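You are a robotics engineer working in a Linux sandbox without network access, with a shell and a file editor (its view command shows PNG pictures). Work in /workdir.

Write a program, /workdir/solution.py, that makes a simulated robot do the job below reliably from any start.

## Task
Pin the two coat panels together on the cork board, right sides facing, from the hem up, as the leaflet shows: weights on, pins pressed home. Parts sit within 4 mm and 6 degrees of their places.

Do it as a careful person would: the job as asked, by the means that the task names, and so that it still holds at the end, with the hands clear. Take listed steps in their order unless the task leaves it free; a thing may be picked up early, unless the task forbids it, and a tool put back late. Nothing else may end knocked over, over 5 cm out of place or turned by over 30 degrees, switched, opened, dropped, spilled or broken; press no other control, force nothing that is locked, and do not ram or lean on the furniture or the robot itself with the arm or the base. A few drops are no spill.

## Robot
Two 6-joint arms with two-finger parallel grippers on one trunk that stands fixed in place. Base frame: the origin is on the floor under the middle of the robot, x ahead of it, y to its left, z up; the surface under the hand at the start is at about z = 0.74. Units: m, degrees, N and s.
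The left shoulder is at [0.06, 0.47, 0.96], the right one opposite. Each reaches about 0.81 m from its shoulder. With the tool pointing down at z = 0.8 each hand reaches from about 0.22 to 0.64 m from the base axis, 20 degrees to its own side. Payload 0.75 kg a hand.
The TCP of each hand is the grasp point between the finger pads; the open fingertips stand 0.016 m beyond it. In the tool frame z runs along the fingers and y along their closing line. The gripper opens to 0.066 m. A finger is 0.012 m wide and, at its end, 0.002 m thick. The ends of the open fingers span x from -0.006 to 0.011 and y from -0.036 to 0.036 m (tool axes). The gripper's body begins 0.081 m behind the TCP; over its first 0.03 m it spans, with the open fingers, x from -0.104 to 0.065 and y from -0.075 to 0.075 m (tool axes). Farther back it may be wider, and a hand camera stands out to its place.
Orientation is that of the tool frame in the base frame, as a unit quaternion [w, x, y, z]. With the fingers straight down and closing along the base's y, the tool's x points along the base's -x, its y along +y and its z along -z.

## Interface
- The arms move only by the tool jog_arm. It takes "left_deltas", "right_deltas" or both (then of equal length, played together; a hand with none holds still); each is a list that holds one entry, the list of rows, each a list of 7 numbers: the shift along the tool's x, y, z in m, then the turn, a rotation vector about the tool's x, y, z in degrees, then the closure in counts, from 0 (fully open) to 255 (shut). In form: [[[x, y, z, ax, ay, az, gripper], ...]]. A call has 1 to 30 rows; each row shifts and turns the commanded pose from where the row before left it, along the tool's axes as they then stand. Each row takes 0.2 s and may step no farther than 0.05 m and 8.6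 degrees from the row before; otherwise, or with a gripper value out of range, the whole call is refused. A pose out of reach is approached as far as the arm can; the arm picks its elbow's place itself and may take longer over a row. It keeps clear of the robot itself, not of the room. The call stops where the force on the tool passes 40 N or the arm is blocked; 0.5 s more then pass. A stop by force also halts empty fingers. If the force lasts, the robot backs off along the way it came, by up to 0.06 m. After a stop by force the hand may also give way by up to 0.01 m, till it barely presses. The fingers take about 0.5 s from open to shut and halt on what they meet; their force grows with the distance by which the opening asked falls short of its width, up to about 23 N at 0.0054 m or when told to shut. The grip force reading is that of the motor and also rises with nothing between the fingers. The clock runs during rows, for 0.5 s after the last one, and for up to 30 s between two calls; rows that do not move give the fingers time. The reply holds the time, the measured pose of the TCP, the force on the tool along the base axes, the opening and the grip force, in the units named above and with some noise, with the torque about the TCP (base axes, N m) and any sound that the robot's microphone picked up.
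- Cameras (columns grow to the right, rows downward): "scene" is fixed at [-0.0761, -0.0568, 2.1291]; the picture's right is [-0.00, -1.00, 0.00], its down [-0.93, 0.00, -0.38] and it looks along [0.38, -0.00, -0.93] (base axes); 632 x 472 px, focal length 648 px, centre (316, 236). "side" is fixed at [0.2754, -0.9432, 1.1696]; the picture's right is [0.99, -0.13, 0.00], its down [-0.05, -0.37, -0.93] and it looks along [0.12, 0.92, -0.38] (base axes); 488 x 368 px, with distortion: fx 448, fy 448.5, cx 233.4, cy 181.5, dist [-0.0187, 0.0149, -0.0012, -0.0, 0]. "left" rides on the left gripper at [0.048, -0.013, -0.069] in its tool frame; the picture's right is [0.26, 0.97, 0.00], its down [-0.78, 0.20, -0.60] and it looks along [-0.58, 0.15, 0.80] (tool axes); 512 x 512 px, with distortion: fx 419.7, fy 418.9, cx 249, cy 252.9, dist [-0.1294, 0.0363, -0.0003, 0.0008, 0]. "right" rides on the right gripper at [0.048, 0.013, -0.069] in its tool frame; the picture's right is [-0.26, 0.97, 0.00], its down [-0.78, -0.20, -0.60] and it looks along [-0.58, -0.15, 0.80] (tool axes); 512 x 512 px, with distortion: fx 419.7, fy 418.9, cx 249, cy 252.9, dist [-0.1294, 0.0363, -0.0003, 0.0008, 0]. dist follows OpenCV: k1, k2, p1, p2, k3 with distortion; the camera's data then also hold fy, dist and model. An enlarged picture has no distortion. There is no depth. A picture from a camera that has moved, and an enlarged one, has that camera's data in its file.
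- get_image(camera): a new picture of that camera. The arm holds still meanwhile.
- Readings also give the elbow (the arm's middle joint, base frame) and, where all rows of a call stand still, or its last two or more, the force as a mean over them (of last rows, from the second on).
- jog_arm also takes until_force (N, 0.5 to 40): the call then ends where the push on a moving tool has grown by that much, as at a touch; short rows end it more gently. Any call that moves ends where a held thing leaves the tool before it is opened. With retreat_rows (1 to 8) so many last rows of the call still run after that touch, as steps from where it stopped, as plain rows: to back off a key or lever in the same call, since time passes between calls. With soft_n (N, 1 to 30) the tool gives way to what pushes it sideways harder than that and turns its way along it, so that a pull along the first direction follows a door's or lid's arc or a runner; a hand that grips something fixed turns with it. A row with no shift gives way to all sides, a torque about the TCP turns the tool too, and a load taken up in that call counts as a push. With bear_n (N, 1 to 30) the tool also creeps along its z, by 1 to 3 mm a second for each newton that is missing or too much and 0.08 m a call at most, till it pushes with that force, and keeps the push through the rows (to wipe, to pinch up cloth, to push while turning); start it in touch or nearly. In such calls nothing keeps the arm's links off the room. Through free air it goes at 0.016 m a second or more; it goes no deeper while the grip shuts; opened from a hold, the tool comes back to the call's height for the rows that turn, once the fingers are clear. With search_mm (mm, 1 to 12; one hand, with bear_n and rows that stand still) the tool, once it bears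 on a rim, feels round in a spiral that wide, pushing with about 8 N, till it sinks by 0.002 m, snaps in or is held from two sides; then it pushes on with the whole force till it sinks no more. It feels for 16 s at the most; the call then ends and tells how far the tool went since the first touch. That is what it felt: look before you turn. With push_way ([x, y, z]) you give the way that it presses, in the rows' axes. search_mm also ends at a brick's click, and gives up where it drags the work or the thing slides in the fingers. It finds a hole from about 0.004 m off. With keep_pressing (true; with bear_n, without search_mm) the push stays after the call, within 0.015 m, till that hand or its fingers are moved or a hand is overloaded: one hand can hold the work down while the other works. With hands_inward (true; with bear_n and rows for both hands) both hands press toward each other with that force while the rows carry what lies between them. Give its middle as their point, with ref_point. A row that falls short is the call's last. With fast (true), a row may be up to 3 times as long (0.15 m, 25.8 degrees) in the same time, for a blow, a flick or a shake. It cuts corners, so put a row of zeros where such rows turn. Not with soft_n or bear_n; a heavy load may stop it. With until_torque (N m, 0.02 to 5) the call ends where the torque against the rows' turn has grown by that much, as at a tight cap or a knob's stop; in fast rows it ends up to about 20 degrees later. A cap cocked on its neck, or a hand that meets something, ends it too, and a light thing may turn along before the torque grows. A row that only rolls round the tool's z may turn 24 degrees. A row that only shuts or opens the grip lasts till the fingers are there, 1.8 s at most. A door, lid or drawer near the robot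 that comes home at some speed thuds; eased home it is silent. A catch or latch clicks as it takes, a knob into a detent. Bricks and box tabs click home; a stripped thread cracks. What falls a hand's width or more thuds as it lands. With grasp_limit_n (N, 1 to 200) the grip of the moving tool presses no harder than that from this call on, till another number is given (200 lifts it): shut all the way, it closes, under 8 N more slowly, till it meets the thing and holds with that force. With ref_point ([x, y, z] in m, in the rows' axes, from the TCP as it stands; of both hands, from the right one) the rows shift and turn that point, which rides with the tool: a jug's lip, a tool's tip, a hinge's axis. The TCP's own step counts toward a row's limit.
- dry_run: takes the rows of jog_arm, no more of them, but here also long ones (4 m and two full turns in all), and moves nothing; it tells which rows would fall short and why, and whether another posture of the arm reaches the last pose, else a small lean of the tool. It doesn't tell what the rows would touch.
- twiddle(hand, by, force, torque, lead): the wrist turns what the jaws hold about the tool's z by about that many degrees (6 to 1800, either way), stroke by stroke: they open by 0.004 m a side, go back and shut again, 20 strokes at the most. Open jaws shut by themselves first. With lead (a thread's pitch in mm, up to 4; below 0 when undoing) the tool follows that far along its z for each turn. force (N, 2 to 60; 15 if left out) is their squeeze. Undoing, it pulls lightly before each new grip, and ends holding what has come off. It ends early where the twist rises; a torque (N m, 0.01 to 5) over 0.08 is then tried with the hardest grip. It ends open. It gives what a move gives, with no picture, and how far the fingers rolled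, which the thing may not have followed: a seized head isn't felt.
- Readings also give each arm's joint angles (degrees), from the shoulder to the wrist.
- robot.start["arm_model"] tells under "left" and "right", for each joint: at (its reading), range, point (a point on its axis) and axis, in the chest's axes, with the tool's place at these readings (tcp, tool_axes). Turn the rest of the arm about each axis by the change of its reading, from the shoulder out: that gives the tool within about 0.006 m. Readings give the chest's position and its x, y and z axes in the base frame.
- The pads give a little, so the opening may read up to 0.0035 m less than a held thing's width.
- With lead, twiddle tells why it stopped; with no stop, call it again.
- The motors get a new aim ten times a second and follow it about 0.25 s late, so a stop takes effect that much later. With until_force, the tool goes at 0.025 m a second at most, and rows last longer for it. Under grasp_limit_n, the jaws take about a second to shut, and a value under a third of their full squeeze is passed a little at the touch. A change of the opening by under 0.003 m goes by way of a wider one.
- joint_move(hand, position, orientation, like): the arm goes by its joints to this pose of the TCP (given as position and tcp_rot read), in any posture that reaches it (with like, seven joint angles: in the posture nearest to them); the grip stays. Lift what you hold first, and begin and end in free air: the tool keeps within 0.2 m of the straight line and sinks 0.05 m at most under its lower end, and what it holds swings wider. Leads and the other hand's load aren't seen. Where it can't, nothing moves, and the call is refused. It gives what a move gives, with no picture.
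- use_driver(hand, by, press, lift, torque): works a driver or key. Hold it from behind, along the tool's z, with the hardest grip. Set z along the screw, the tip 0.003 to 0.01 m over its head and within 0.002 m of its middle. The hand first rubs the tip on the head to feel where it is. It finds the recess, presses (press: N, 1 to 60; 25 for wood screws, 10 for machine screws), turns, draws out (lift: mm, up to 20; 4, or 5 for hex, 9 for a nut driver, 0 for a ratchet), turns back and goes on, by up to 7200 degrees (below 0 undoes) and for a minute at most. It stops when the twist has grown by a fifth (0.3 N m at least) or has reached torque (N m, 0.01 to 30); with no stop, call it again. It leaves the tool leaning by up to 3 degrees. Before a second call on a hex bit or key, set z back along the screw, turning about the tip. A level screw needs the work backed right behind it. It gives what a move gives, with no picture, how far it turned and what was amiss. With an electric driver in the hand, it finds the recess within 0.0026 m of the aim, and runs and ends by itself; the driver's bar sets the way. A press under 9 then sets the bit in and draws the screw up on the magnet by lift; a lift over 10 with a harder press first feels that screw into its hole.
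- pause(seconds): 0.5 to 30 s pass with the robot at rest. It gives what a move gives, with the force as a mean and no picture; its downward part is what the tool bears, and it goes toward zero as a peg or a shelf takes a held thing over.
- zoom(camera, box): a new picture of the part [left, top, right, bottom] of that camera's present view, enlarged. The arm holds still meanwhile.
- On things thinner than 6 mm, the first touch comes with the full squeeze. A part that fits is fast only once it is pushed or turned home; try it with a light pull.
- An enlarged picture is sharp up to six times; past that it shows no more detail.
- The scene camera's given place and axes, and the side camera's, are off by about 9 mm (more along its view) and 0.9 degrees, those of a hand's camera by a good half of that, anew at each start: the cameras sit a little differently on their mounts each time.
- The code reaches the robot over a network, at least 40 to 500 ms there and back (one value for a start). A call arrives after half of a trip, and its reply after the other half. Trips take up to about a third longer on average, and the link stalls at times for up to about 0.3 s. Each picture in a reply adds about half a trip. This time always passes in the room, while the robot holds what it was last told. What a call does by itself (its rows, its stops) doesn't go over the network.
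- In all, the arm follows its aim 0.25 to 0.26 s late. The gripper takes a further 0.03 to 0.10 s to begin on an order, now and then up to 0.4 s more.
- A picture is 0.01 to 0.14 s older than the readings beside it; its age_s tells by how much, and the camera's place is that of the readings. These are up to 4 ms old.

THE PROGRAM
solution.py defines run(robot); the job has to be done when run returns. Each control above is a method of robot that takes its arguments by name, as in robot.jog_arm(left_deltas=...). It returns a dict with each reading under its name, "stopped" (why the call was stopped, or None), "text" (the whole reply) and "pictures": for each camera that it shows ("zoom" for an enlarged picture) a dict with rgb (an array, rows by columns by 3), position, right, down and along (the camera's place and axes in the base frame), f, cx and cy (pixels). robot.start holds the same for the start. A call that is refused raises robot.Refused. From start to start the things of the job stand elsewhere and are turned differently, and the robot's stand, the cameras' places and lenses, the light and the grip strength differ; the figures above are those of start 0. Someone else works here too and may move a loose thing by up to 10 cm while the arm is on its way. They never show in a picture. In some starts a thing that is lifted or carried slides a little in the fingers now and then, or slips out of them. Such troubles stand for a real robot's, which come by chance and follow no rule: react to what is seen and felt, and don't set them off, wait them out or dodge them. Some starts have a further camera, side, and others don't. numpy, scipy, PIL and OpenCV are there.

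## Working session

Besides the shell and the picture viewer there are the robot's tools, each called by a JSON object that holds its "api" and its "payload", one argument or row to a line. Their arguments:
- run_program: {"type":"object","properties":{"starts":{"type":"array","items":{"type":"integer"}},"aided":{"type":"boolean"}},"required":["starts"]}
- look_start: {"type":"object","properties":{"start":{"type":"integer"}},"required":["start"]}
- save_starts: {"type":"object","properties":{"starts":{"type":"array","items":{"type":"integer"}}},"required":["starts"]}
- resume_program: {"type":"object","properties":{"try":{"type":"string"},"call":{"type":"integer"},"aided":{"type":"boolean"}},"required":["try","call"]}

Start 0 reads:
clock: 0.0
left_position: [0.3461, 0.0747, 1.0284]
left_tcp_rot: [-0.004, 0.001, 1.0, 0.006]
left_force: [0.2, 0.3, -0.1]
left_wrist_torque: [-0.05, -0.01, -0.02]
left_opening: 0.0661
left_gripper_force: 0.0
left_joint angles: [54.1, 27.8, 0.0, 56.4, 0.0, 96.7, 53.9]
left_elbow: [0.1729, 0.3141, 1.198]
right_position: [0.4707, -0.3234, 1.0028]
right_tcp_rot: [-0.004, 0.0, 1.0, -0.002]
right_force: [0.1, 0.3, -0.5]
right_wrist_torque: [0.0, -0.03, 0.02]
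right_opening: 0.0661
right_gripper_force: 0.0
right_joint angles: [19.7, 15.9, 0.0, 79.8, 0.0, 84.9, 19.6]
right_elbow: [0.1909, -0.4228, 1.2319]
chest position: [0.0001, -0.0001, 0.96]
chest axes: [[1.0, 0.0, 0.0], [0.0, 1.0, 0.0], [0.0, 0.0, 1.0]]
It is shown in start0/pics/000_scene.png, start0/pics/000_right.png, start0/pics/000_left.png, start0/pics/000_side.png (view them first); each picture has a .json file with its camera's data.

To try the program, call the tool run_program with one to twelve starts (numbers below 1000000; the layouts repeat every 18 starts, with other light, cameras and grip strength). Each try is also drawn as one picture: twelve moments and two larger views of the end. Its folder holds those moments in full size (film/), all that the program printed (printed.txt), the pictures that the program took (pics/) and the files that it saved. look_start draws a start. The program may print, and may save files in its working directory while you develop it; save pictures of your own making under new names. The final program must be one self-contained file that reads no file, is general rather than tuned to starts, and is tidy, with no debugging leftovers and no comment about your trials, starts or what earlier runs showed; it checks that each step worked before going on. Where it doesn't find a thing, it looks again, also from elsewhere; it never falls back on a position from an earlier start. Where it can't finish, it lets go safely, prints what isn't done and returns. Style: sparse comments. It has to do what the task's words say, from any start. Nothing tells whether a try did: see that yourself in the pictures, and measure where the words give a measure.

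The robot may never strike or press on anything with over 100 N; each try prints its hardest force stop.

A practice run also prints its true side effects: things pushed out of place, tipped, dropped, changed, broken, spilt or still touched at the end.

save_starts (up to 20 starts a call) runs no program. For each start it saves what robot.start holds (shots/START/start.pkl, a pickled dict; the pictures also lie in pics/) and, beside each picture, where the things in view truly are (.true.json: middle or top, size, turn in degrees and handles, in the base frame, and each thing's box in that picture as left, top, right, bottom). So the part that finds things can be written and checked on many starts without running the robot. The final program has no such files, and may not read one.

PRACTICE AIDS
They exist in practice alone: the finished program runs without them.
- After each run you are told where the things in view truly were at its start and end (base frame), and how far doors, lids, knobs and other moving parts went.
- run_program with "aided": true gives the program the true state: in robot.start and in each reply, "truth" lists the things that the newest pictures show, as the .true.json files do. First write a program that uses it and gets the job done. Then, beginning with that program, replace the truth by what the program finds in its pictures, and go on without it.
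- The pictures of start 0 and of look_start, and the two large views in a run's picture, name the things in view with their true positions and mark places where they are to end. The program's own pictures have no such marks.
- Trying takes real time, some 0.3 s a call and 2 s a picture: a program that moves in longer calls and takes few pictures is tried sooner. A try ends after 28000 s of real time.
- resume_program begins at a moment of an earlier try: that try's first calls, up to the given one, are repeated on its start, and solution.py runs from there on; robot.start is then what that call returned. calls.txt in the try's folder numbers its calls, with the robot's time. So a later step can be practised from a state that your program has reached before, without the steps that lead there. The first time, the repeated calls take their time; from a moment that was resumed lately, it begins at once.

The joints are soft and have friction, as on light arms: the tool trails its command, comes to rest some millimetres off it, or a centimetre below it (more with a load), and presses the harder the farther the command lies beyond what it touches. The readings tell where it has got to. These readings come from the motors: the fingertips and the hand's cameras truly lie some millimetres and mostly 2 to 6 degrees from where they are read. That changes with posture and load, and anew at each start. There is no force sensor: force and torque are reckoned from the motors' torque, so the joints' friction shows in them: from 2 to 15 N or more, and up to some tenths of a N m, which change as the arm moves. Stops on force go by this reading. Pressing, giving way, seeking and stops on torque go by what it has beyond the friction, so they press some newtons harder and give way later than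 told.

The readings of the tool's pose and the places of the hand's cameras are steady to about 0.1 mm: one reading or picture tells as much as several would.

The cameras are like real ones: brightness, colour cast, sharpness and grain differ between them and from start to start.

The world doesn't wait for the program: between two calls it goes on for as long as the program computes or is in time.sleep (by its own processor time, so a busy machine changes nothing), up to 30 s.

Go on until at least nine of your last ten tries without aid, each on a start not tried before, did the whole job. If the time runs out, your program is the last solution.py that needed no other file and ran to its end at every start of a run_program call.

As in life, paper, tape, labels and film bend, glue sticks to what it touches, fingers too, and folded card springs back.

```bash
cd /workdir; ls -laR . | head -50; cat start0/pics/*.json; nproc; free -g
```

```text
.:
total 16
drwxr-xr-x  4 agent agent 4096 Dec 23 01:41 .
drwxr-xr-x 22 root  root  4096 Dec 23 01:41 ..
drwxr-xr-x  2 agent agent 4096 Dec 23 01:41 pics
drwxr-xr-x  3 agent agent 4096 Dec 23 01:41 start0

./pics:
total 8
drwxr-xr-x 2 agent agent 4096 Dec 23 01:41 .
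drwxr-xr-x 4 agent agent 4096 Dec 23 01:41 ..

./start0:
total 12
drwxr-xr-x 3 agent agent 4096 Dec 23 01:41 .
drwxr-xr-x 4 agent agent 4096 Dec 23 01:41 ..
drwxr-xr-x 2 agent agent 4096 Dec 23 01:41 pics

./start0/pics:
total 1380
drwxr-xr-x 2 agent agent   4096 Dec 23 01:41 .
drwxr-xr-x 3 agent agent   4096 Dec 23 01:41 ..
-rw-r--r-- 1 agent agent    275 Jan  1  1970 000_left.json
-rw-r--r-- 1 agent agent 348294 Jan  1  1970 000_left.png
-rw-r--r-- 1 agent agent    278 Jan  1  1970 000_right.json
-rw-r--r-- 1 agent agent 330267 Jan  1  1970 000_right.png
-rw-r--r-- 1 agent agent    198 Jan  1  1970 000_scene.json
-rw-r--r-- 1 agent agent 454616 Jan  1  1970 000_scene.png
-rw-r--r-- 1 agent agent    275 Jan  1  1970 000_side.json
-rw-r--r-- 1 agent agent 246514 Jan  1  1970 000_side.png
{"position": [0.2997, 0.061, 1.0974], "right": [-0.2531, 0.9673, 0.0139], "down": [0.7813, 0.196, 0.5926], "along": [0.5706, 0.1608, -0.8053], "f": 419.7, "cx": 249.0, "cy": 252.9, "fy": 418.9, "dist": [-0.1294, 0.0363, -0.0003, 0.0008, 0], "model": "radial", "age_s": 0.031}{"position": [0.422, -0.3105, 1.0719], "right": [0.2563, 0.9665, -0.0065], "down": [0.7805, -0.203, 0.5912], "along": [0.5701, -0.1567, -0.8065], "f": 419.7, "cx": 249.0, "cy": 252.9, "fy": 418.9, "dist": [-0.1294, 0.0363, -0.0003, 0.0008, 0], "model": "radial", "age_s": 0.027}{"position": [-0.0761, -0.0568, 2.1291], "right": [-0.0031, -1.0, 0.0], "down": [-0.9254, 0.0029, -0.3791], "along": [0.3791, -0.0012, -0.9254], "f": 648.4, "cx": 316.0, "cy": 236.0, "age_s": 0.015}{"position": [0.2754, -0.9432, 1.1696], "right": [0.9917, -0.1286, 0.0], "down": [-0.0486, -0.3747, -0.9259], "along": [0.119, 0.9182, -0.3778], "f": 448.0, "cx": 233.4, "cy": 181.5, "fy": 448.5, "dist": [-0.0187, 0.0149, -0.0012, -0.0, 0], "model": "radial",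 "age_s": 0.014}2
               total        used        free      shared  buff/cache   available
Mem:               3           0           3           0           0           3
Swap:              0           0           0
```

View /workdir/start0/pics/000_scene.png

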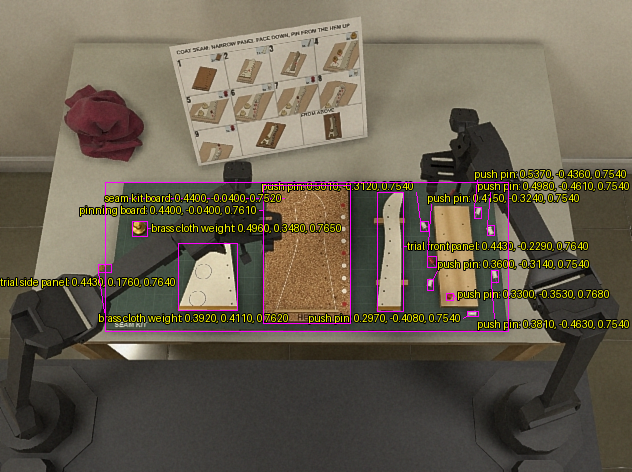

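View /workdir/start0/pics/000_right.png

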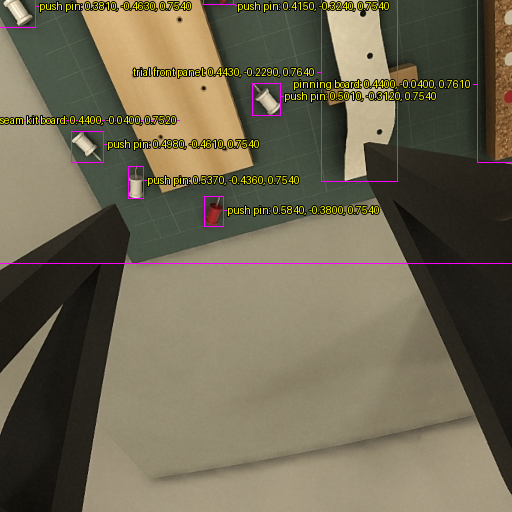

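View /workdir/start0/pics/000_left.png

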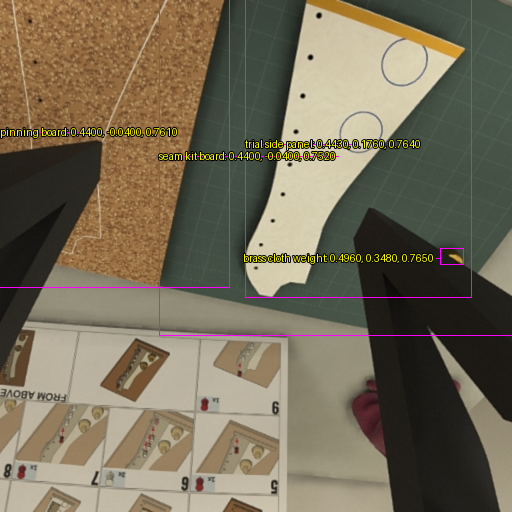

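View /workdir/start0/pics/000_side.png

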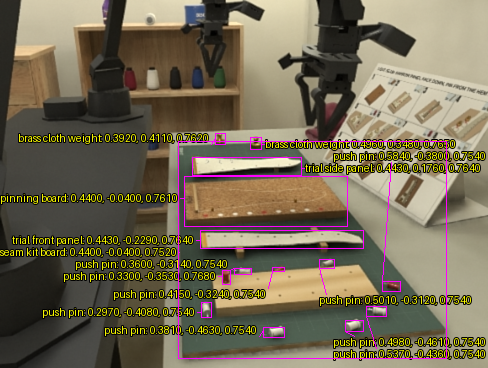

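{"api": "save_starts", "payload": {
  "starts": [0,1,2,3,4,5,6,7,8,9,10,11,12,13,14,15,16,17]
}}

```text
shots/0: start.pkl, pics/000_scene.true.json, pics/000_right.true.json, pics/000_left.true.json, pics/000_side.true.json
shots/1: start.pkl, pics/000_scene.true.json, pics/000_right.true.json, pics/000_left.true.json, pics/000_side.true.json
shots/2: start.pkl, pics/000_scene.true.json, pics/000_right.true.json, pics/000_left.true.json, pics/000_side.true.json
shots/3: start.pkl, pics/000_scene.true.json, pics/000_right.true.json, pics/000_left.true.json, pics/000_side.true.json
shots/4: start.pkl, pics/000_scene.true.json, pics/000_right.true.json, pics/000_left.true.json, pics/000_side.true.json
shots/5: start.pkl, pics/000_scene.true.json, pics/000_right.true.json, pics/000_left.true.json, pics/000_side.true.json
shots/6: start.pkl, pics/000_scene.true.json, pics/000_right.true.json, pics/000_left.true.json, pics/000_side.true.json
shots/7: start.pkl, pics/000_scene.true.json, pics/000_right.true.json, pics/000_left.true.json, pics/000_side.true.json
shots/8: start.pkl, pics/000_scene.true.json, pics/000_right.true.json, pics/000_left.true.json, pics/000_side.true.json
shots/9: start.pkl, pics/000_scene.true.json, pics/000_right.true.json, pics/000_left.true.json, pics/000_side.true.json
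shots/10: start.pkl, pics/000_scene.true.json, pics/000_right.true.json, pics/000_left.true.json, pics/000_side.true.json
shots/11: start.pkl, pics/000_scene.true.json, pics/000_right.true.json, pics/000_left.true.json, pics/000_side.true.json
shots/12: start.pkl, pics/000_scene.true.json, pics/000_right.true.json, pics/000_left.true.json, pics/000_side.true.json
shots/13: start.pkl, pics/000_scene.true.json, pics/000_right.true.json, pics/000_left.true.json, pics/000_side.true.json
shots/14: start.pkl, pics/000_scene.true.json, pics/000_right.true.json, pics/000_left.true.json, pics/000_side.true.json
shots/15: start.pkl, pics/000_scene.true.json, pics/000_right.true.json, pics/000_left.true.json, pics/000_side.true.json
shots/16: start.pkl, pics/000_scene.true.json, pics/000_right.true.json, pics/000_left.true.json, pics/000_side.true.json
shots/17: start.pkl, pics/000_scene.true.json, pics/000_right.true.json, pics/000_left.true.json, pics/000_side.true.json
```

```bash
cd /workdir; cat > solution.py <<'E'
import numpy as np
from PIL import Image
def run(robot):
    s = robot.start
    print({k:v for k,v in s.items() if k!='pictures'})
    for i,box in enumerate([[165,10,375,170],[170,40,250,100],[230,35,310,95],[290,25,370,85],[180,80,260,140],[240,70,320,130],[290,60,370,120],[185,115,265,175],[240,105,320,165],[290,95,370,155],[250,180,410,330],[160,180,320,330],[370,180,530,330]]):
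        r = robot.zoom(camera='scene', box=box)
        p = r['pictures']['zoom']
        print(r['text'], {k:v for k,v in p.items() if k!='rgb'}, p['rgb'].shape)
E
```

```text
(no output)
```

{"api": "run_program", "payload": {
  "starts": [0],
  "aided": true
}}

```text
start 0: the program ran to its end; ended at 7 s after 13 calls; force stops 0; side effects: none; picture: runs/002_start0/film.png
truly, at the start (base frame, m): trial side panel middle [0.443, 0.176, 0.764], turned -90.0 degrees; trial front panel middle [0.443, -0.229, 0.764], turned 90.0 degrees; brass cloth weight middle [0.392, 0.411, 0.762], turned 128.0 degrees; brass cloth weight middle [0.496, 0.348, 0.765], turned -176.0 degrees; push pin middle [0.33, -0.353, 0.768], turned -90.0 degrees; push pin middle [0.297, -0.408, 0.754], turned -176.0 degrees; push pin middle [0.36, -0.314, 0.754], turned 72.0 degrees; push pin middle [0.381, -0.463, 0.754], turned 99.0 degrees; push pin middle [0.415, -0.324, 0.754], turned 121.0 degrees; push pin middle [0.498, -0.461, 0.754], turned -70.0 degrees; push pin middle [0.501, -0.312, 0.754], turned 114.0 degrees; push pin middle [0.537, -0.436, 0.754], turned 64.0 degrees; push pin middle [0.584, -0.38, 0.754], turned 54.0 degrees; pinning board middle [0.44, -0.04, 0.761], turned -90.0 degrees; seam kit board middle [0.44, -0.04, 0.752], turned -90.0 degrees
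truly, at the end (base frame, m): trial side panel middle [0.443, 0.176, 0.764], turned -90.0 degrees; trial front panel middle [0.443, -0.229, 0.764], turned 90.0 degrees; brass cloth weight middle [0.392, 0.411, 0.762], turned 128.0 degrees; brass cloth weight middle [0.496, 0.348, 0.765], turned -176.0 degrees; push pin middle [0.33, -0.353, 0.768], turned -90.0 degrees; push pin middle [0.297, -0.408, 0.754], turned -176.0 degrees; push pin middle [0.36, -0.314, 0.754], turned 72.0 degrees; push pin middle [0.381, -0.463, 0.754], turned 99.0 degrees; push pin middle [0.415, -0.324, 0.754], turned 121.0 degrees; push pin middle [0.498, -0.461, 0.754], turned -70.0 degrees; push pin middle [0.501, -0.312, 0.754], turned 114.0 degrees; push pin middle [0.537, -0.436, 0.754], turned 64.0 degrees; push pin middle [0.584, -0.38, 0.754], turned 54.0 degrees; pinning board middle [0.44, -0.04, 0.761], turned -90.0 degrees; seam kit board middle [0.44, -0.04, 0.752], turned -90.0 degrees
g': array([ 0.3791, -0.0012, -0.9254]), 'f': 5100.8, 'cx': 1071.2, 'cy': 1227.2, 'age_s': 0.019} (472, 632, 3)
7.87 times; it has an f, cx and cy of its own {'position': array([-0.0761, -0.0568,  2.1291]), 'right': array([-0.0031, -1.    ,  0.    ]), 'down': array([-0.9254,  0.0029, -0.3791]), 'along': array([ 0.3791, -0.0012, -0.9254]), 'f': 5100.8, 'cx': 599.2, 'cy': 1305.9, 'age_s': 0.031} (472, 632, 3)
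7.87 times; it has an f, cx and cy of its own {'position': array([-0.0761, -0.0568,  2.1291]), 'right': array([-0.0031, -1.    ,  0.    ]), 'down': array([-0.9254,  0.0029, -0.3791]), 'along': array([ 0.3791, -0.0012, -0.9254]), 'f': 5100.8, 'cx': 205.9, 'cy': 1384.5, 'age_s': 0.042} (472, 632, 3)
7.87 times; it has an f, cx and cy of its own {'position': array([-0.0761, -0.0568,  2.1291]), 'right': array([-0.0031, -1.    ,  0.    ]), 'down': array([-0.9254,  0.0029, -0.3791]), 'along': array([ 0.3791, -0.0012, -0.9254]), 'f': 5100.8, 'cx': 1031.9, 'cy': 951.9, 'age_s': 0.024} (472, 632, 3)
7.87 times; it has an f, cx and cy of its own {'position': array([-0.0761, -0.0568,  2.1291]), 'right': array([-0.0031, -1.    ,  0.    ]), 'down': array([-0.9254,  0.0029, -0.3791]), 'along': array([ 0.3791, -0.0012, -0.9254]), 'f': 5100.8, 'cx': 599.2, 'cy': 1030.5, 'age_s': 0.026} (472, 632, 3)
7.87 times; it has an f, cx and cy of its own {'position': array([-0.0761, -0.0568,  2.1291]), 'right': array([-0.0031, -1.    ,  0.    ]), 'down': array([-0.9254,  0.0029, -0.3791]), 'along': array([ 0.3791, -0.0012, -0.9254]), 'f': 5100.8, 'cx': 205.9, 'cy': 1109.2, 'age_s': 0.041} (472, 632, 3)
3.15 times; it has an f, cx and cy of its own {'position': array([-0.0761, -0.0568,  2.1291]), 'right': array([-0.0031, -1.    ,  0.    ]), 'down': array([-0.9254,  0.0029, -0.3791]), 'along': array([ 0.3791, -0.0012, -0.9254]), 'f': 2040.3, 'cx': 271.9, 'cy': 176.2, 'age_s': 0.039} (472, 632, 3)
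3.15 times; it has an f, cx and cy of its own {'position': array([-0.0761, -0.0568,  2.1291]), 'right': array([-0.0031, -1.    ,  0.    ]), 'down': array([-0.9254,  0.0029, -0.3791]), 'along': array([ 0.3791, -0.0012, -0.9254]), 'f': 2040.3, 'cx': 555.1, 'cy': 176.2, 'age_s': 0.015} (472, 632, 3)
3.15 times; it has an f, cx and cy of its own {'position': array([-0.0761, -0.0568,  2.1291]), 'right': array([-0.0031, -1.    ,  0.    ]), 'down': array([-0.9254,  0.0029, -0.3791]), 'along': array([ 0.3791, -0.0012, -0.9254]), 'f': 2040.3, 'cx': -105.7, 'cy': 176.2, 'age_s': 0.04} (472, 632, 3)
```

```bash
cd /workdir; ls -R runs | head -60; head -c 9000 runs/002_start0/printed.txt; cat shots/0/pics/000_scene.true.json
```

```text
runs:
002_start0

runs/002_start0:
calls.txt
film
film.png
pics
printed.txt
solution.py

runs/002_start0/film:
00_0s.png
01_0s.png
02_0s.png
03_5s.png
04_5s.png
05_5s.png
06_5s.png
07_5s.png
08_5s.png
09_7s.png
10_7s.png
11_7s.png

runs/002_start0/pics:
000_left.json
000_left.png
000_right.json
000_right.png
000_scene.json
000_scene.png
000_side.json
000_side.png
001_zoom.json
001_zoom.png
002_zoom.json
002_zoom.png
003_zoom.json
003_zoom.png
004_zoom.json
004_zoom.png
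005_zoom.json
005_zoom.png
006_zoom.json
006_zoom.png
007_zoom.json
007_zoom.png
008_zoom.json
008_zoom.png
009_zoom.json
009_zoom.png
010_zoom.json
010_zoom.png
011_zoom.json
011_zoom.png
013_zoom.json
013_zoom.png
014_zoom.json
014_zoom.png
{'stopped': None, 'text': 'clock: 0.0\nleft_position: [0.3461, 0.0747, 1.0284]\nleft_tcp_rot: [-0.004, 0.001, 1.0, 0.006]\nleft_force: [0.2, 0.3, -0.1]\nleft_wrist_torque: [-0.05, -0.01, -0.02]\nleft_opening: 0.0661\nleft_gripper_force: 0.0\nleft_joint angles: [54.1, 27.8, 0.0, 56.4, 0.0, 96.7, 53.9]\nleft_elbow: [0.1729, 0.3141, 1.198]\nright_position: [0.4707, -0.3234, 1.0028]\nright_tcp_rot: [-0.004, 0.0, 1.0, -0.002]\nright_force: [0.1, 0.3, -0.5]\nright_wrist_torque: [0.0, -0.03, 0.02]\nright_opening: 0.0661\nright_gripper_force: 0.0\nright_joint angles: [19.7, 15.9, 0.0, 79.8, 0.0, 84.9, 19.6]\nright_elbow: [0.1909, -0.4228, 1.2319]\nchest position: [0.0001, -0.0001, 0.96]\nchest axes: [[1.0, 0.0, 0.0], [0.0, 1.0, 0.0], [0.0, 0.0, 1.0]]', 'clock': 0.0, 'left_position': [0.3461, 0.0747, 1.0284], 'left_tcp_rot': [-0.004, 0.001, 1.0, 0.006], 'left_force': [0.2, 0.3, -0.1], 'left_wrist_torque': [-0.05, -0.01, -0.02], 'left_opening': 0.0661, 'left_gripper_force': 0.0, 'left_joint angles': [54.1, 27.8, 0.0, 56.4, 0.0, 96.7, 53.9], 'left_elbow': [0.1729, 0.3141, 1.198], 'right_position': [0.4707, -0.3234, 1.0028], 'right_tcp_rot': [-0.004, 0.0, 1.0, -0.002], 'right_force': [0.1, 0.3, -0.5], 'right_wrist_torque': [0.0, -0.03, 0.02], 'right_opening': 0.0661, 'right_gripper_force': 0.0, 'right_joint angles': [19.7, 15.9, 0.0, 79.8, 0.0, 84.9, 19.6], 'right_elbow': [0.1909, -0.4228, 1.2319], 'chest position': [0.0001, -0.0001, 0.96], 'chest axes': [[1.0, 0.0, 0.0], [0.0, 1.0, 0.0], [0.0, 0.0, 1.0]], 'truth': [{'name': 'trial side panel',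 'centre': [0.443, 0.176, 0.764], 'size': [0.13, 0.286, 0.002], 'yaw': -90.0, 'tilt': 0, 'foot_top_z': [0.763, 0.765]}, {'name': 'trial front panel', 'centre': [0.443, -0.229, 0.764], 'size': [0.072, 0.286, 0.002], 'yaw': 90.0, 'tilt': 180, 'foot_top_z': [0.763, 0.765]}, {'name': 'brass cloth weight', 'centre': [0.392, 0.411, 0.762], 'size': [0.032, 0.032, 0.033], 'yaw': 128.0, 'tilt': 30, 'foot_top_z': [0.736, 0.787]}, {'name': 'brass cloth weight', 'centre': [0.496, 0.348, 0.765], 'size': [0.032, 0.032, 0.033], 'yaw': -176.0, 'tilt': 0, 'foot_top_z': [0.749, 0.782]}, {'name': 'push pin', 'centre': [0.33, -0.353, 0.768], 'size': [0.011, 0.011, 0.028], 'yaw': -90.0, 'tilt': 0, 'foot_top_z': [0.754, 0.782]}, {'name': 'push pin', 'centre': [0.297, -0.408, 0.754], 'size': [0.011, 0.011, 0.028], 'yaw': -176.0, 'tilt': 90, 'foot_top_z': [0.746, 0.762]}, {'name': 'push pin', 'centre': [0.36, -0.314, 0.754], 'size': [0.011, 0.011, 0.028], 'yaw': 72.0, 'tilt': 90, 'foot_top_z': [0.748, 0.761]}, {'name': 'push pin', 'centre': [0.381, -0.463, 0.754], 'size': [0.011, 0.011, 0.028], 'yaw': 99.0, 'tilt': 90, 'foot_top_z': [0.748, 0.761]}, {'name': 'push pin', 'centre': [0.415, -0.324, 0.754], 'size': [0.011, 0.011, 0.028], 'yaw': 121.0, 'tilt': 90, 'foot_top_z': [0.748, 0.761]}, {'name': 'push pin', 'centre': [0.498, -0.461, 0.754], 'size': [0.011, 0.011, 0.028], 'yaw': -70.0, 'tilt': 90, 'foot_top_z': [0.748, 0.761]}, {'name': 'push pin', 'centre': [0.501, -0.312, 0.754], 'size': [0.011, 0.011, 0.028], 'yaw': 114.0, 'tilt': 90, 'foot_top_z': [0.748, 0.761]}, {'name': 'push pin', 'centre': [0.537, -0.436, 0.754], 'size': [0.011, 0.011, 0.028], 'yaw': 64.0, 'tilt': 90, 'foot_top_z': [0.748, 0.761]}, {'name': 'push pin', 'centre': [0.584, -0.38, 0.754], 'size': [0.011, 0.011, 0.028], 'yaw':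 54.0, 'tilt': 90, 'foot_top_z': [0.748, 0.761]}, {'name': 'pinning board', 'centre': [0.44, -0.04, 0.761], 'size': [0.19, 0.33, 0.024], 'yaw': -90.0, 'tilt': 0, 'foot_top_z': [0.749, 0.773]}, {'name': 'seam kit board', 'centre': [0.44, -0.04, 0.752], 'size': [0.88, 0.36, 0.025], 'yaw': -90.0, 'tilt': 0, 'foot_top_z': [0.74, 0.765]}], 'arm_model': {'left': {'at': [54.09, 27.77, 0.0, 56.41, 0.01, 96.73, 53.93], 'range': [[-175.0, 175.0], [-104.0, 70.0], [0.0, 0.0], [2.0, 178.0], [-175.0, 175.0], [-105.0, 126.0], [-175.0, 175.0]], 'point': [[0.06, 0.47, -0.048], [0.06, 0.47, 0.0], [0.06, 0.47, 0.0], [0.1729, 0.3141, 0.2377], [0.2896, 0.153, 0.258], [0.3479, 0.0724, 0.2681], [0.3469, 0.0737, 0.1634]], 'axis': [[0.0, 0.0, -1.0], [0.8099, 0.5865, 0.0], [0.0, 0.0, 0.0], [0.8099, 0.5865, 0.0], [-0.5835, 0.8057, -0.1015], [0.8099, 0.5865, -0.0002], [0.0095, -0.0128, 0.9999]], 'slides': [False, False, False, False, False, False, False], 'tcp': [0.3461, 0.075, 0.0684], 'tool_axes': [[-1.0, 0.0019, 0.0087], [0.002, 0.9999, 0.0128], [-0.0087, 0.0128, -0.9999]]}, 'right': {'at': [19.66, 15.9, 0.0, 79.78, -0.04, 84.9, 19.59], 'range': [[-175.0, 175.0], [-104.0, 70.0], [0.0, 0.0], [2.0, 178.0], [-175.0, 175.0], [-105.0, 126.0], [-175.0, 175.0]], 'point': [[0.06, -0.47, -0.0481], [0.06, -0.47, 0.0], [0.06, -0.47, 0.0], [0.1914, -0.4231, 0.2722], [0.3788, -0.3561, 0.2524], [0.4725, -0.3226, 0.2425], [0.4715, -0.3231, 0.1377]], 'axis': [[0.0, 0.0, 1.0], [-0.3364, 0.9417, 0.0], [0.0, 0.0, 0.0], [-0.3364, 0.9417, 0.0], [0.9371, 0.3348, -0.0991], [-0.3365, 0.9417, -0.0007], [-0.0094, -0.0041, -0.9999]], 'slides': [False, False, False, False, False, False, False], 'tcp': [0.4707, -0.3235, 0.0427], 'tool_axes': [[-1.0, -0.0005, 0.0086], [-0.0006, 1.0, -0.0041], [-0.0086, -0.0041, -1.0]]}}}
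2.95 times; it has an f, cx and cy of its own {'position': array([-0.0761, -0.0568,  2.1291]), 'right': array([-0.0031, -1.    ,  0.    ]), 'down': array([-0.9254,  0.0029, -0.3791]), 'along': array([ 0.3791, -0.0012, -0.9254]), 'f': 1912.8, 'cx': 451.7, 'cy': 666.7, 'age_s': 0.045} (472, 632, 3)
7.87 times; it has an f, cx and cy of its own {'position': array([-0.0761, -0.0568,  2.1291]), 'right': array([-0.0031, -1.    ,  0.    ]), 'down': array([-0.9254,  0.0029, -0.3791]), 'along': array([ 0.3791, -0.0012, -0.9254]), 'f': 5100.8, 'cx': 1149.9, 'cy': 1541.9, 'age_s': 0.024} (472, 632, 3)
7.87 times; it has an f, cx and cy of its own {'position': array([-0.0761, -0.0568,  2.1291]), 'right': array([-0.0031, -1.    ,  0.    ]), 'down': array([-0.9254,  0.0029, -0.3791]), 'along': array([ 0.3791, -0.0012, -0.9254]), 'f': 5100.8, 'cx': 677.9, 'cy': 1581.2, 'age_s': 0.016} (472, 632, 3)
7.87 times; it has an f, cx and cy of its own {'position': array([-0.0761, -0.0568,  2.1291]), 'right': array([-0.0031, -1.    ,  0.    ]), 'down': array([-0.9254,  0.0029, -0.3791]), 'along': array([ 0.3791, -0.0012, -0.9254]), 'f': 5100.8, 'cx': 205.9, 'cy': 1659.9, 'age_s': 0.027} (472, 632, 3)
7.87 times; it has an f, cx and cy of its own {'position': array([-0.0761, -0.0568,  2.1291]), 'right': array([-0.0031, -1.    ,  0.    ]), 'down': array([-0.9254,  0.0029, -0.3791]), 'along': array([ 0.3791, -0.0012, -0.9254]), 'f': 5100.8, 'cx': 1071.2, 'cy': 1227.2, 'age_s': 0.019} (472, 632, 3)
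7.87 times; it has an f, cx and cy of its own {'position': array([-0.0761, -0.0568,  2.1291]), 'right': array([-0.0031, -1.    ,  0.    ]), 'down': array([-0.9254,  0.0029, -0.3791]), 'along': array([ 0.3791, -0.0012, -0.9254]), 'f': 5100.8, 'cx': 599.2, 'cy': 1305.9, 'age_s': 0.031} (472, 632, 3)
7.87 times; it has an f, cx and cy of its own {'position': array([-0.0761, -0.0568,  2.1291]), 'right': array([-0.0031, -1.    ,  0.    ]), 'down': array([-0.9254,  0.0029, -0.3791]), 'along': array([ 0.3791, -0.0012, -0.9254]), 'f': 5100.8, 'cx': 205.9, 'cy': 1384.5, 'age_s': 0.042} (472, 632, 3)
7.87 times; it has an f, cx and cy of its own {'position': array([-0.0761, -0.0568,  2.1291]), 'right': array([-0.0031, -1.    ,  0.    ]), 'down': array([-0.9254,  0.0029, -0.3791]), 'along': array([ 0.3791, -0.0012, -0.9254]), 'f': 5100.8, 'cx': 1031.9, 'cy': 951.9, 'age_s': 0.024} (472, 632, 3)
7.87 times; it has an f, cx and cy of its own {'position': array([-0.0761, -0.0568,  2.1291]), 'right': array([-0.0031, -1.    ,  0.    ]), 'down': array([-0.9254,  0.0029, -0.3791]), 'along': array([ 0.3791, -0.0012, -0.9254]), 'f': 5100.8, 'cx': 599.2, 'cy': 1030.5, 'age_s': 0.026} (472, 632, 3)
7.87 times; it has an f, cx and cy of its own {'position': array([-0.0761, -0.0568,  2.1291]), 'right': array([-0.0031, -1.    ,  0.    ]), 'down': array([-0.9254,  0.0029, -0.3791]), 'along': array([ 0.3791, -0.0012, -0.9254]), 'f': 5100.8, 'cx': 205.9, 'cy': 1109.2, 'age_s': 0.041} (472, 632, 3)
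3.15 times; it has an f, cx and cy of its own {'position': array([-0.0761, -0.0568,  2.1291]), 'right': array([-0.0031, -1.    ,  0.    ]), 'down': array([-0.9254,  0.0029, -0.3791]), 'along': array([ 0.3791, -0.0012, -0.9254]), 'f': 2040.3, 'cx': 271.9, 'cy': 176.2, 'age_s': 0.039} (472, 632, 3)
3.15 times; it has an f, cx and cy of its own {'position': array([-0.0761, -0.0568,  2.1291]), 'right': array([-0.0031, -1.    ,  0.    ]), 'down': array([-0.9254,  0.0029, -0.3791]), 'along': array([ 0.3791, -0.0012, -0.9254]), 'f': 2040.3, 'cx': 555.1, 'cy': 176.2, 'age_s': 0.015} (472, 632, 3)
3.15 times; it has an f, cx and cy of its own {'position': array([-0.0761, -0.0568,  2.1291]), 'right': array([-0.0031, -1.    ,  0.    ]), 'down': array([-0.9254,  0.0029, -0.3791]), 'along': array([ 0.3791, -0.0012, -0.9254]), 'f': 2040.3, 'cx': -10{"time_s": 0.0, "things": [{"name": "trial side panel", "centre": [0.443, 0.176, 0.764], "size": [0.13, 0.286, 0.002], "yaw": -90.0, "tilt": 0, "foot_top_z": [0.763, 0.765], "box": [178, 243, 237, 310]}, {"name": "trial front panel", "centre": [0.443, -0.229, 0.764], "size": [0.072, 0.286, 0.002], "yaw": 90.0, "tilt": 180, "foot_top_z": [0.763, 0.765], "box": [377, 192, 403, 311]}, {"name": "brass cloth weight", "centre": [0.392, 0.411, 0.762], "size": [0.032, 0.032, 0.033], "yaw": 128.0, "tilt": 30, "foot_top_z": [0.736, 0.787], "box": [98, 264, 111, 272]}, {"name": "brass cloth weight", "centre": [0.496, 0.348, 0.765], "size": [0.032, 0.032, 0.033], "yaw": -176.0, "tilt": 0, "foot_top_z": [0.749, 0.782], "box": [132, 221, 147, 236]}, {"name": "push pin", "centre": [0.33, -0.353, 0.768], "size": [0.011, 0.011, 0.028], "yaw": -90.0, "tilt": 0, "foot_top_z": [0.754, 0.782], "box": [446, 293, 453, 300]}, {"name": "push pin", "centre": [0.297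, -0.408, 0.754], "size": [0.011, 0.011, 0.028], "yaw": -176.0, "tilt": 90, "foot_top_z": [0.746, 0.762], "box": [467, 311, 478, 316]}, {"name": "push pin", "centre": [0.36, -0.314, 0.754], "size": [0.011, 0.011, 0.028], "yaw": 72.0, "tilt": 90, "foot_top_z": [0.748, 0.761], "box": [427, 279, 433, 290]}, {"name": "push pin", "centre": [0.381, -0.463, 0.754], "size": [0.011, 0.011, 0.028], "yaw": 99.0, "tilt": 90, "foot_top_z": [0.748, 0.761], "box": [491, 270, 498, 282]}, {"name": "push pin", "centre": [0.415, -0.324, 0.754], "size": [0.011, 0.011, 0.028], "yaw": 121.0, "tilt": 90, "foot_top_z": [0.748, 0.761], "box": [427, 256, 436, 267]}, {"name": "push pin", "centre": [0.498, -0.461, 0.754], "size": [0.011, 0.011, 0.028], "yaw": -70.0, "tilt": 90, "foot_top_z": [0.748, 0.761], "box": [487, 225, 494, 235]}, {"name": "push pin", "centre": [0.501, -0.312, 0.754], "size": [0.011, 0.011, 0.028], "yaw": 114.0, "tilt": 90, "foot_top_z": [0.748, 0.761], "box": [420, 221, 428, 231]}, {"name": "push pin", "centre": [0.537, -0.436, 0.754], "size": [0.011, 0.011, 0.028], "yaw": 64.0, "tilt": 90, "foot_top_z": [0.748, 0.761], "box": [474, 207, 481, 218]}, {"name": "push pin", "centre": [0.584, -0.38, 0.754], "size": [0.011, 0.011, 0.028], "yaw": 54.0, "tilt": 90, "foot_top_z": [0.748, 0.761]}, {"name": "pinning board", "centre": [0.44, -0.04, 0.761], "size": [0.19, 0.33, 0.024], "yaw": -90.0, "tilt": 0, "foot_top_z": [0.749, 0.773], "box": [263, 185, 350, 323]}, {"name": "seam kit board", "centre": [0.44, -0.04, 0.752], "size": [0.88, 0.36, 0.025], "yaw": -90.0, "tilt": 0, "foot_top_z": [0.74, 0.765], "box": [105, 182, 508, 331]}]}
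```

View /workdir/runs/002_start0/pics/001_zoom.png

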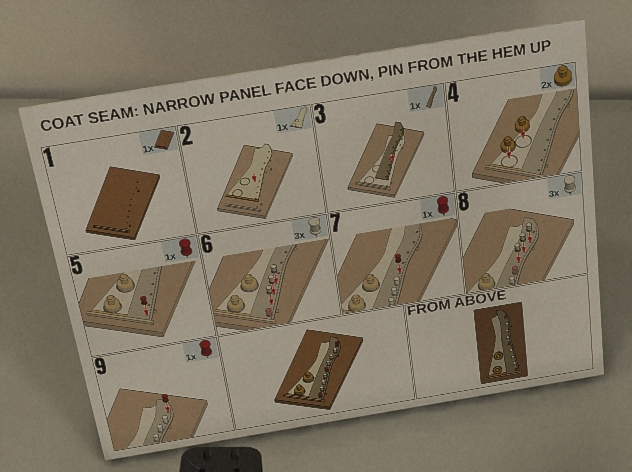

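```bash
cd /workdir; mkdir -p tmp; cat > mont.py <<'E'
import sys
from PIL import Image, ImageDraw
def mont(out, files, cols, scale=1.0):
    ims=[Image.open(f).convert('RGB') for f in files]
    if scale!=1: ims=[i.resize((int(i.width*scale),int(i.height*scale)),Image.LANCZOS) for i in ims]
    w=max(i.width for i in ims);h=max(i.height for i in ims)
    rows=(len(ims)+cols-1)//cols
    M=Image.new('RGB',(w*cols,h*rows))
    d=ImageDraw.Draw(M)
    for k,i in enumerate(ims):
        M.paste(i,((k%cols)*w,(k//cols)*h))
        d.text(((k%cols)*w+3,(k//cols)*h+2),'/'.join(files[k].split('/')[-3:]).replace('pics/','').replace('.png',''),fill=(0,255,255))
    M.save(out)
if __name__=='__main__':
    mont(sys.argv[1],sys.argv[4:],int(sys.argv[2]),float(sys.argv[3]))
E
P=runs/002_start0/pics; python3 mont.py tmp/a.png 3 1 $P/00[2-7]_zoom.png;  python3 mont.py tmp/b.png 3 1 $P/00[89]_zoom.png $P/01*_zoom.png
```

```text
(no output)
```

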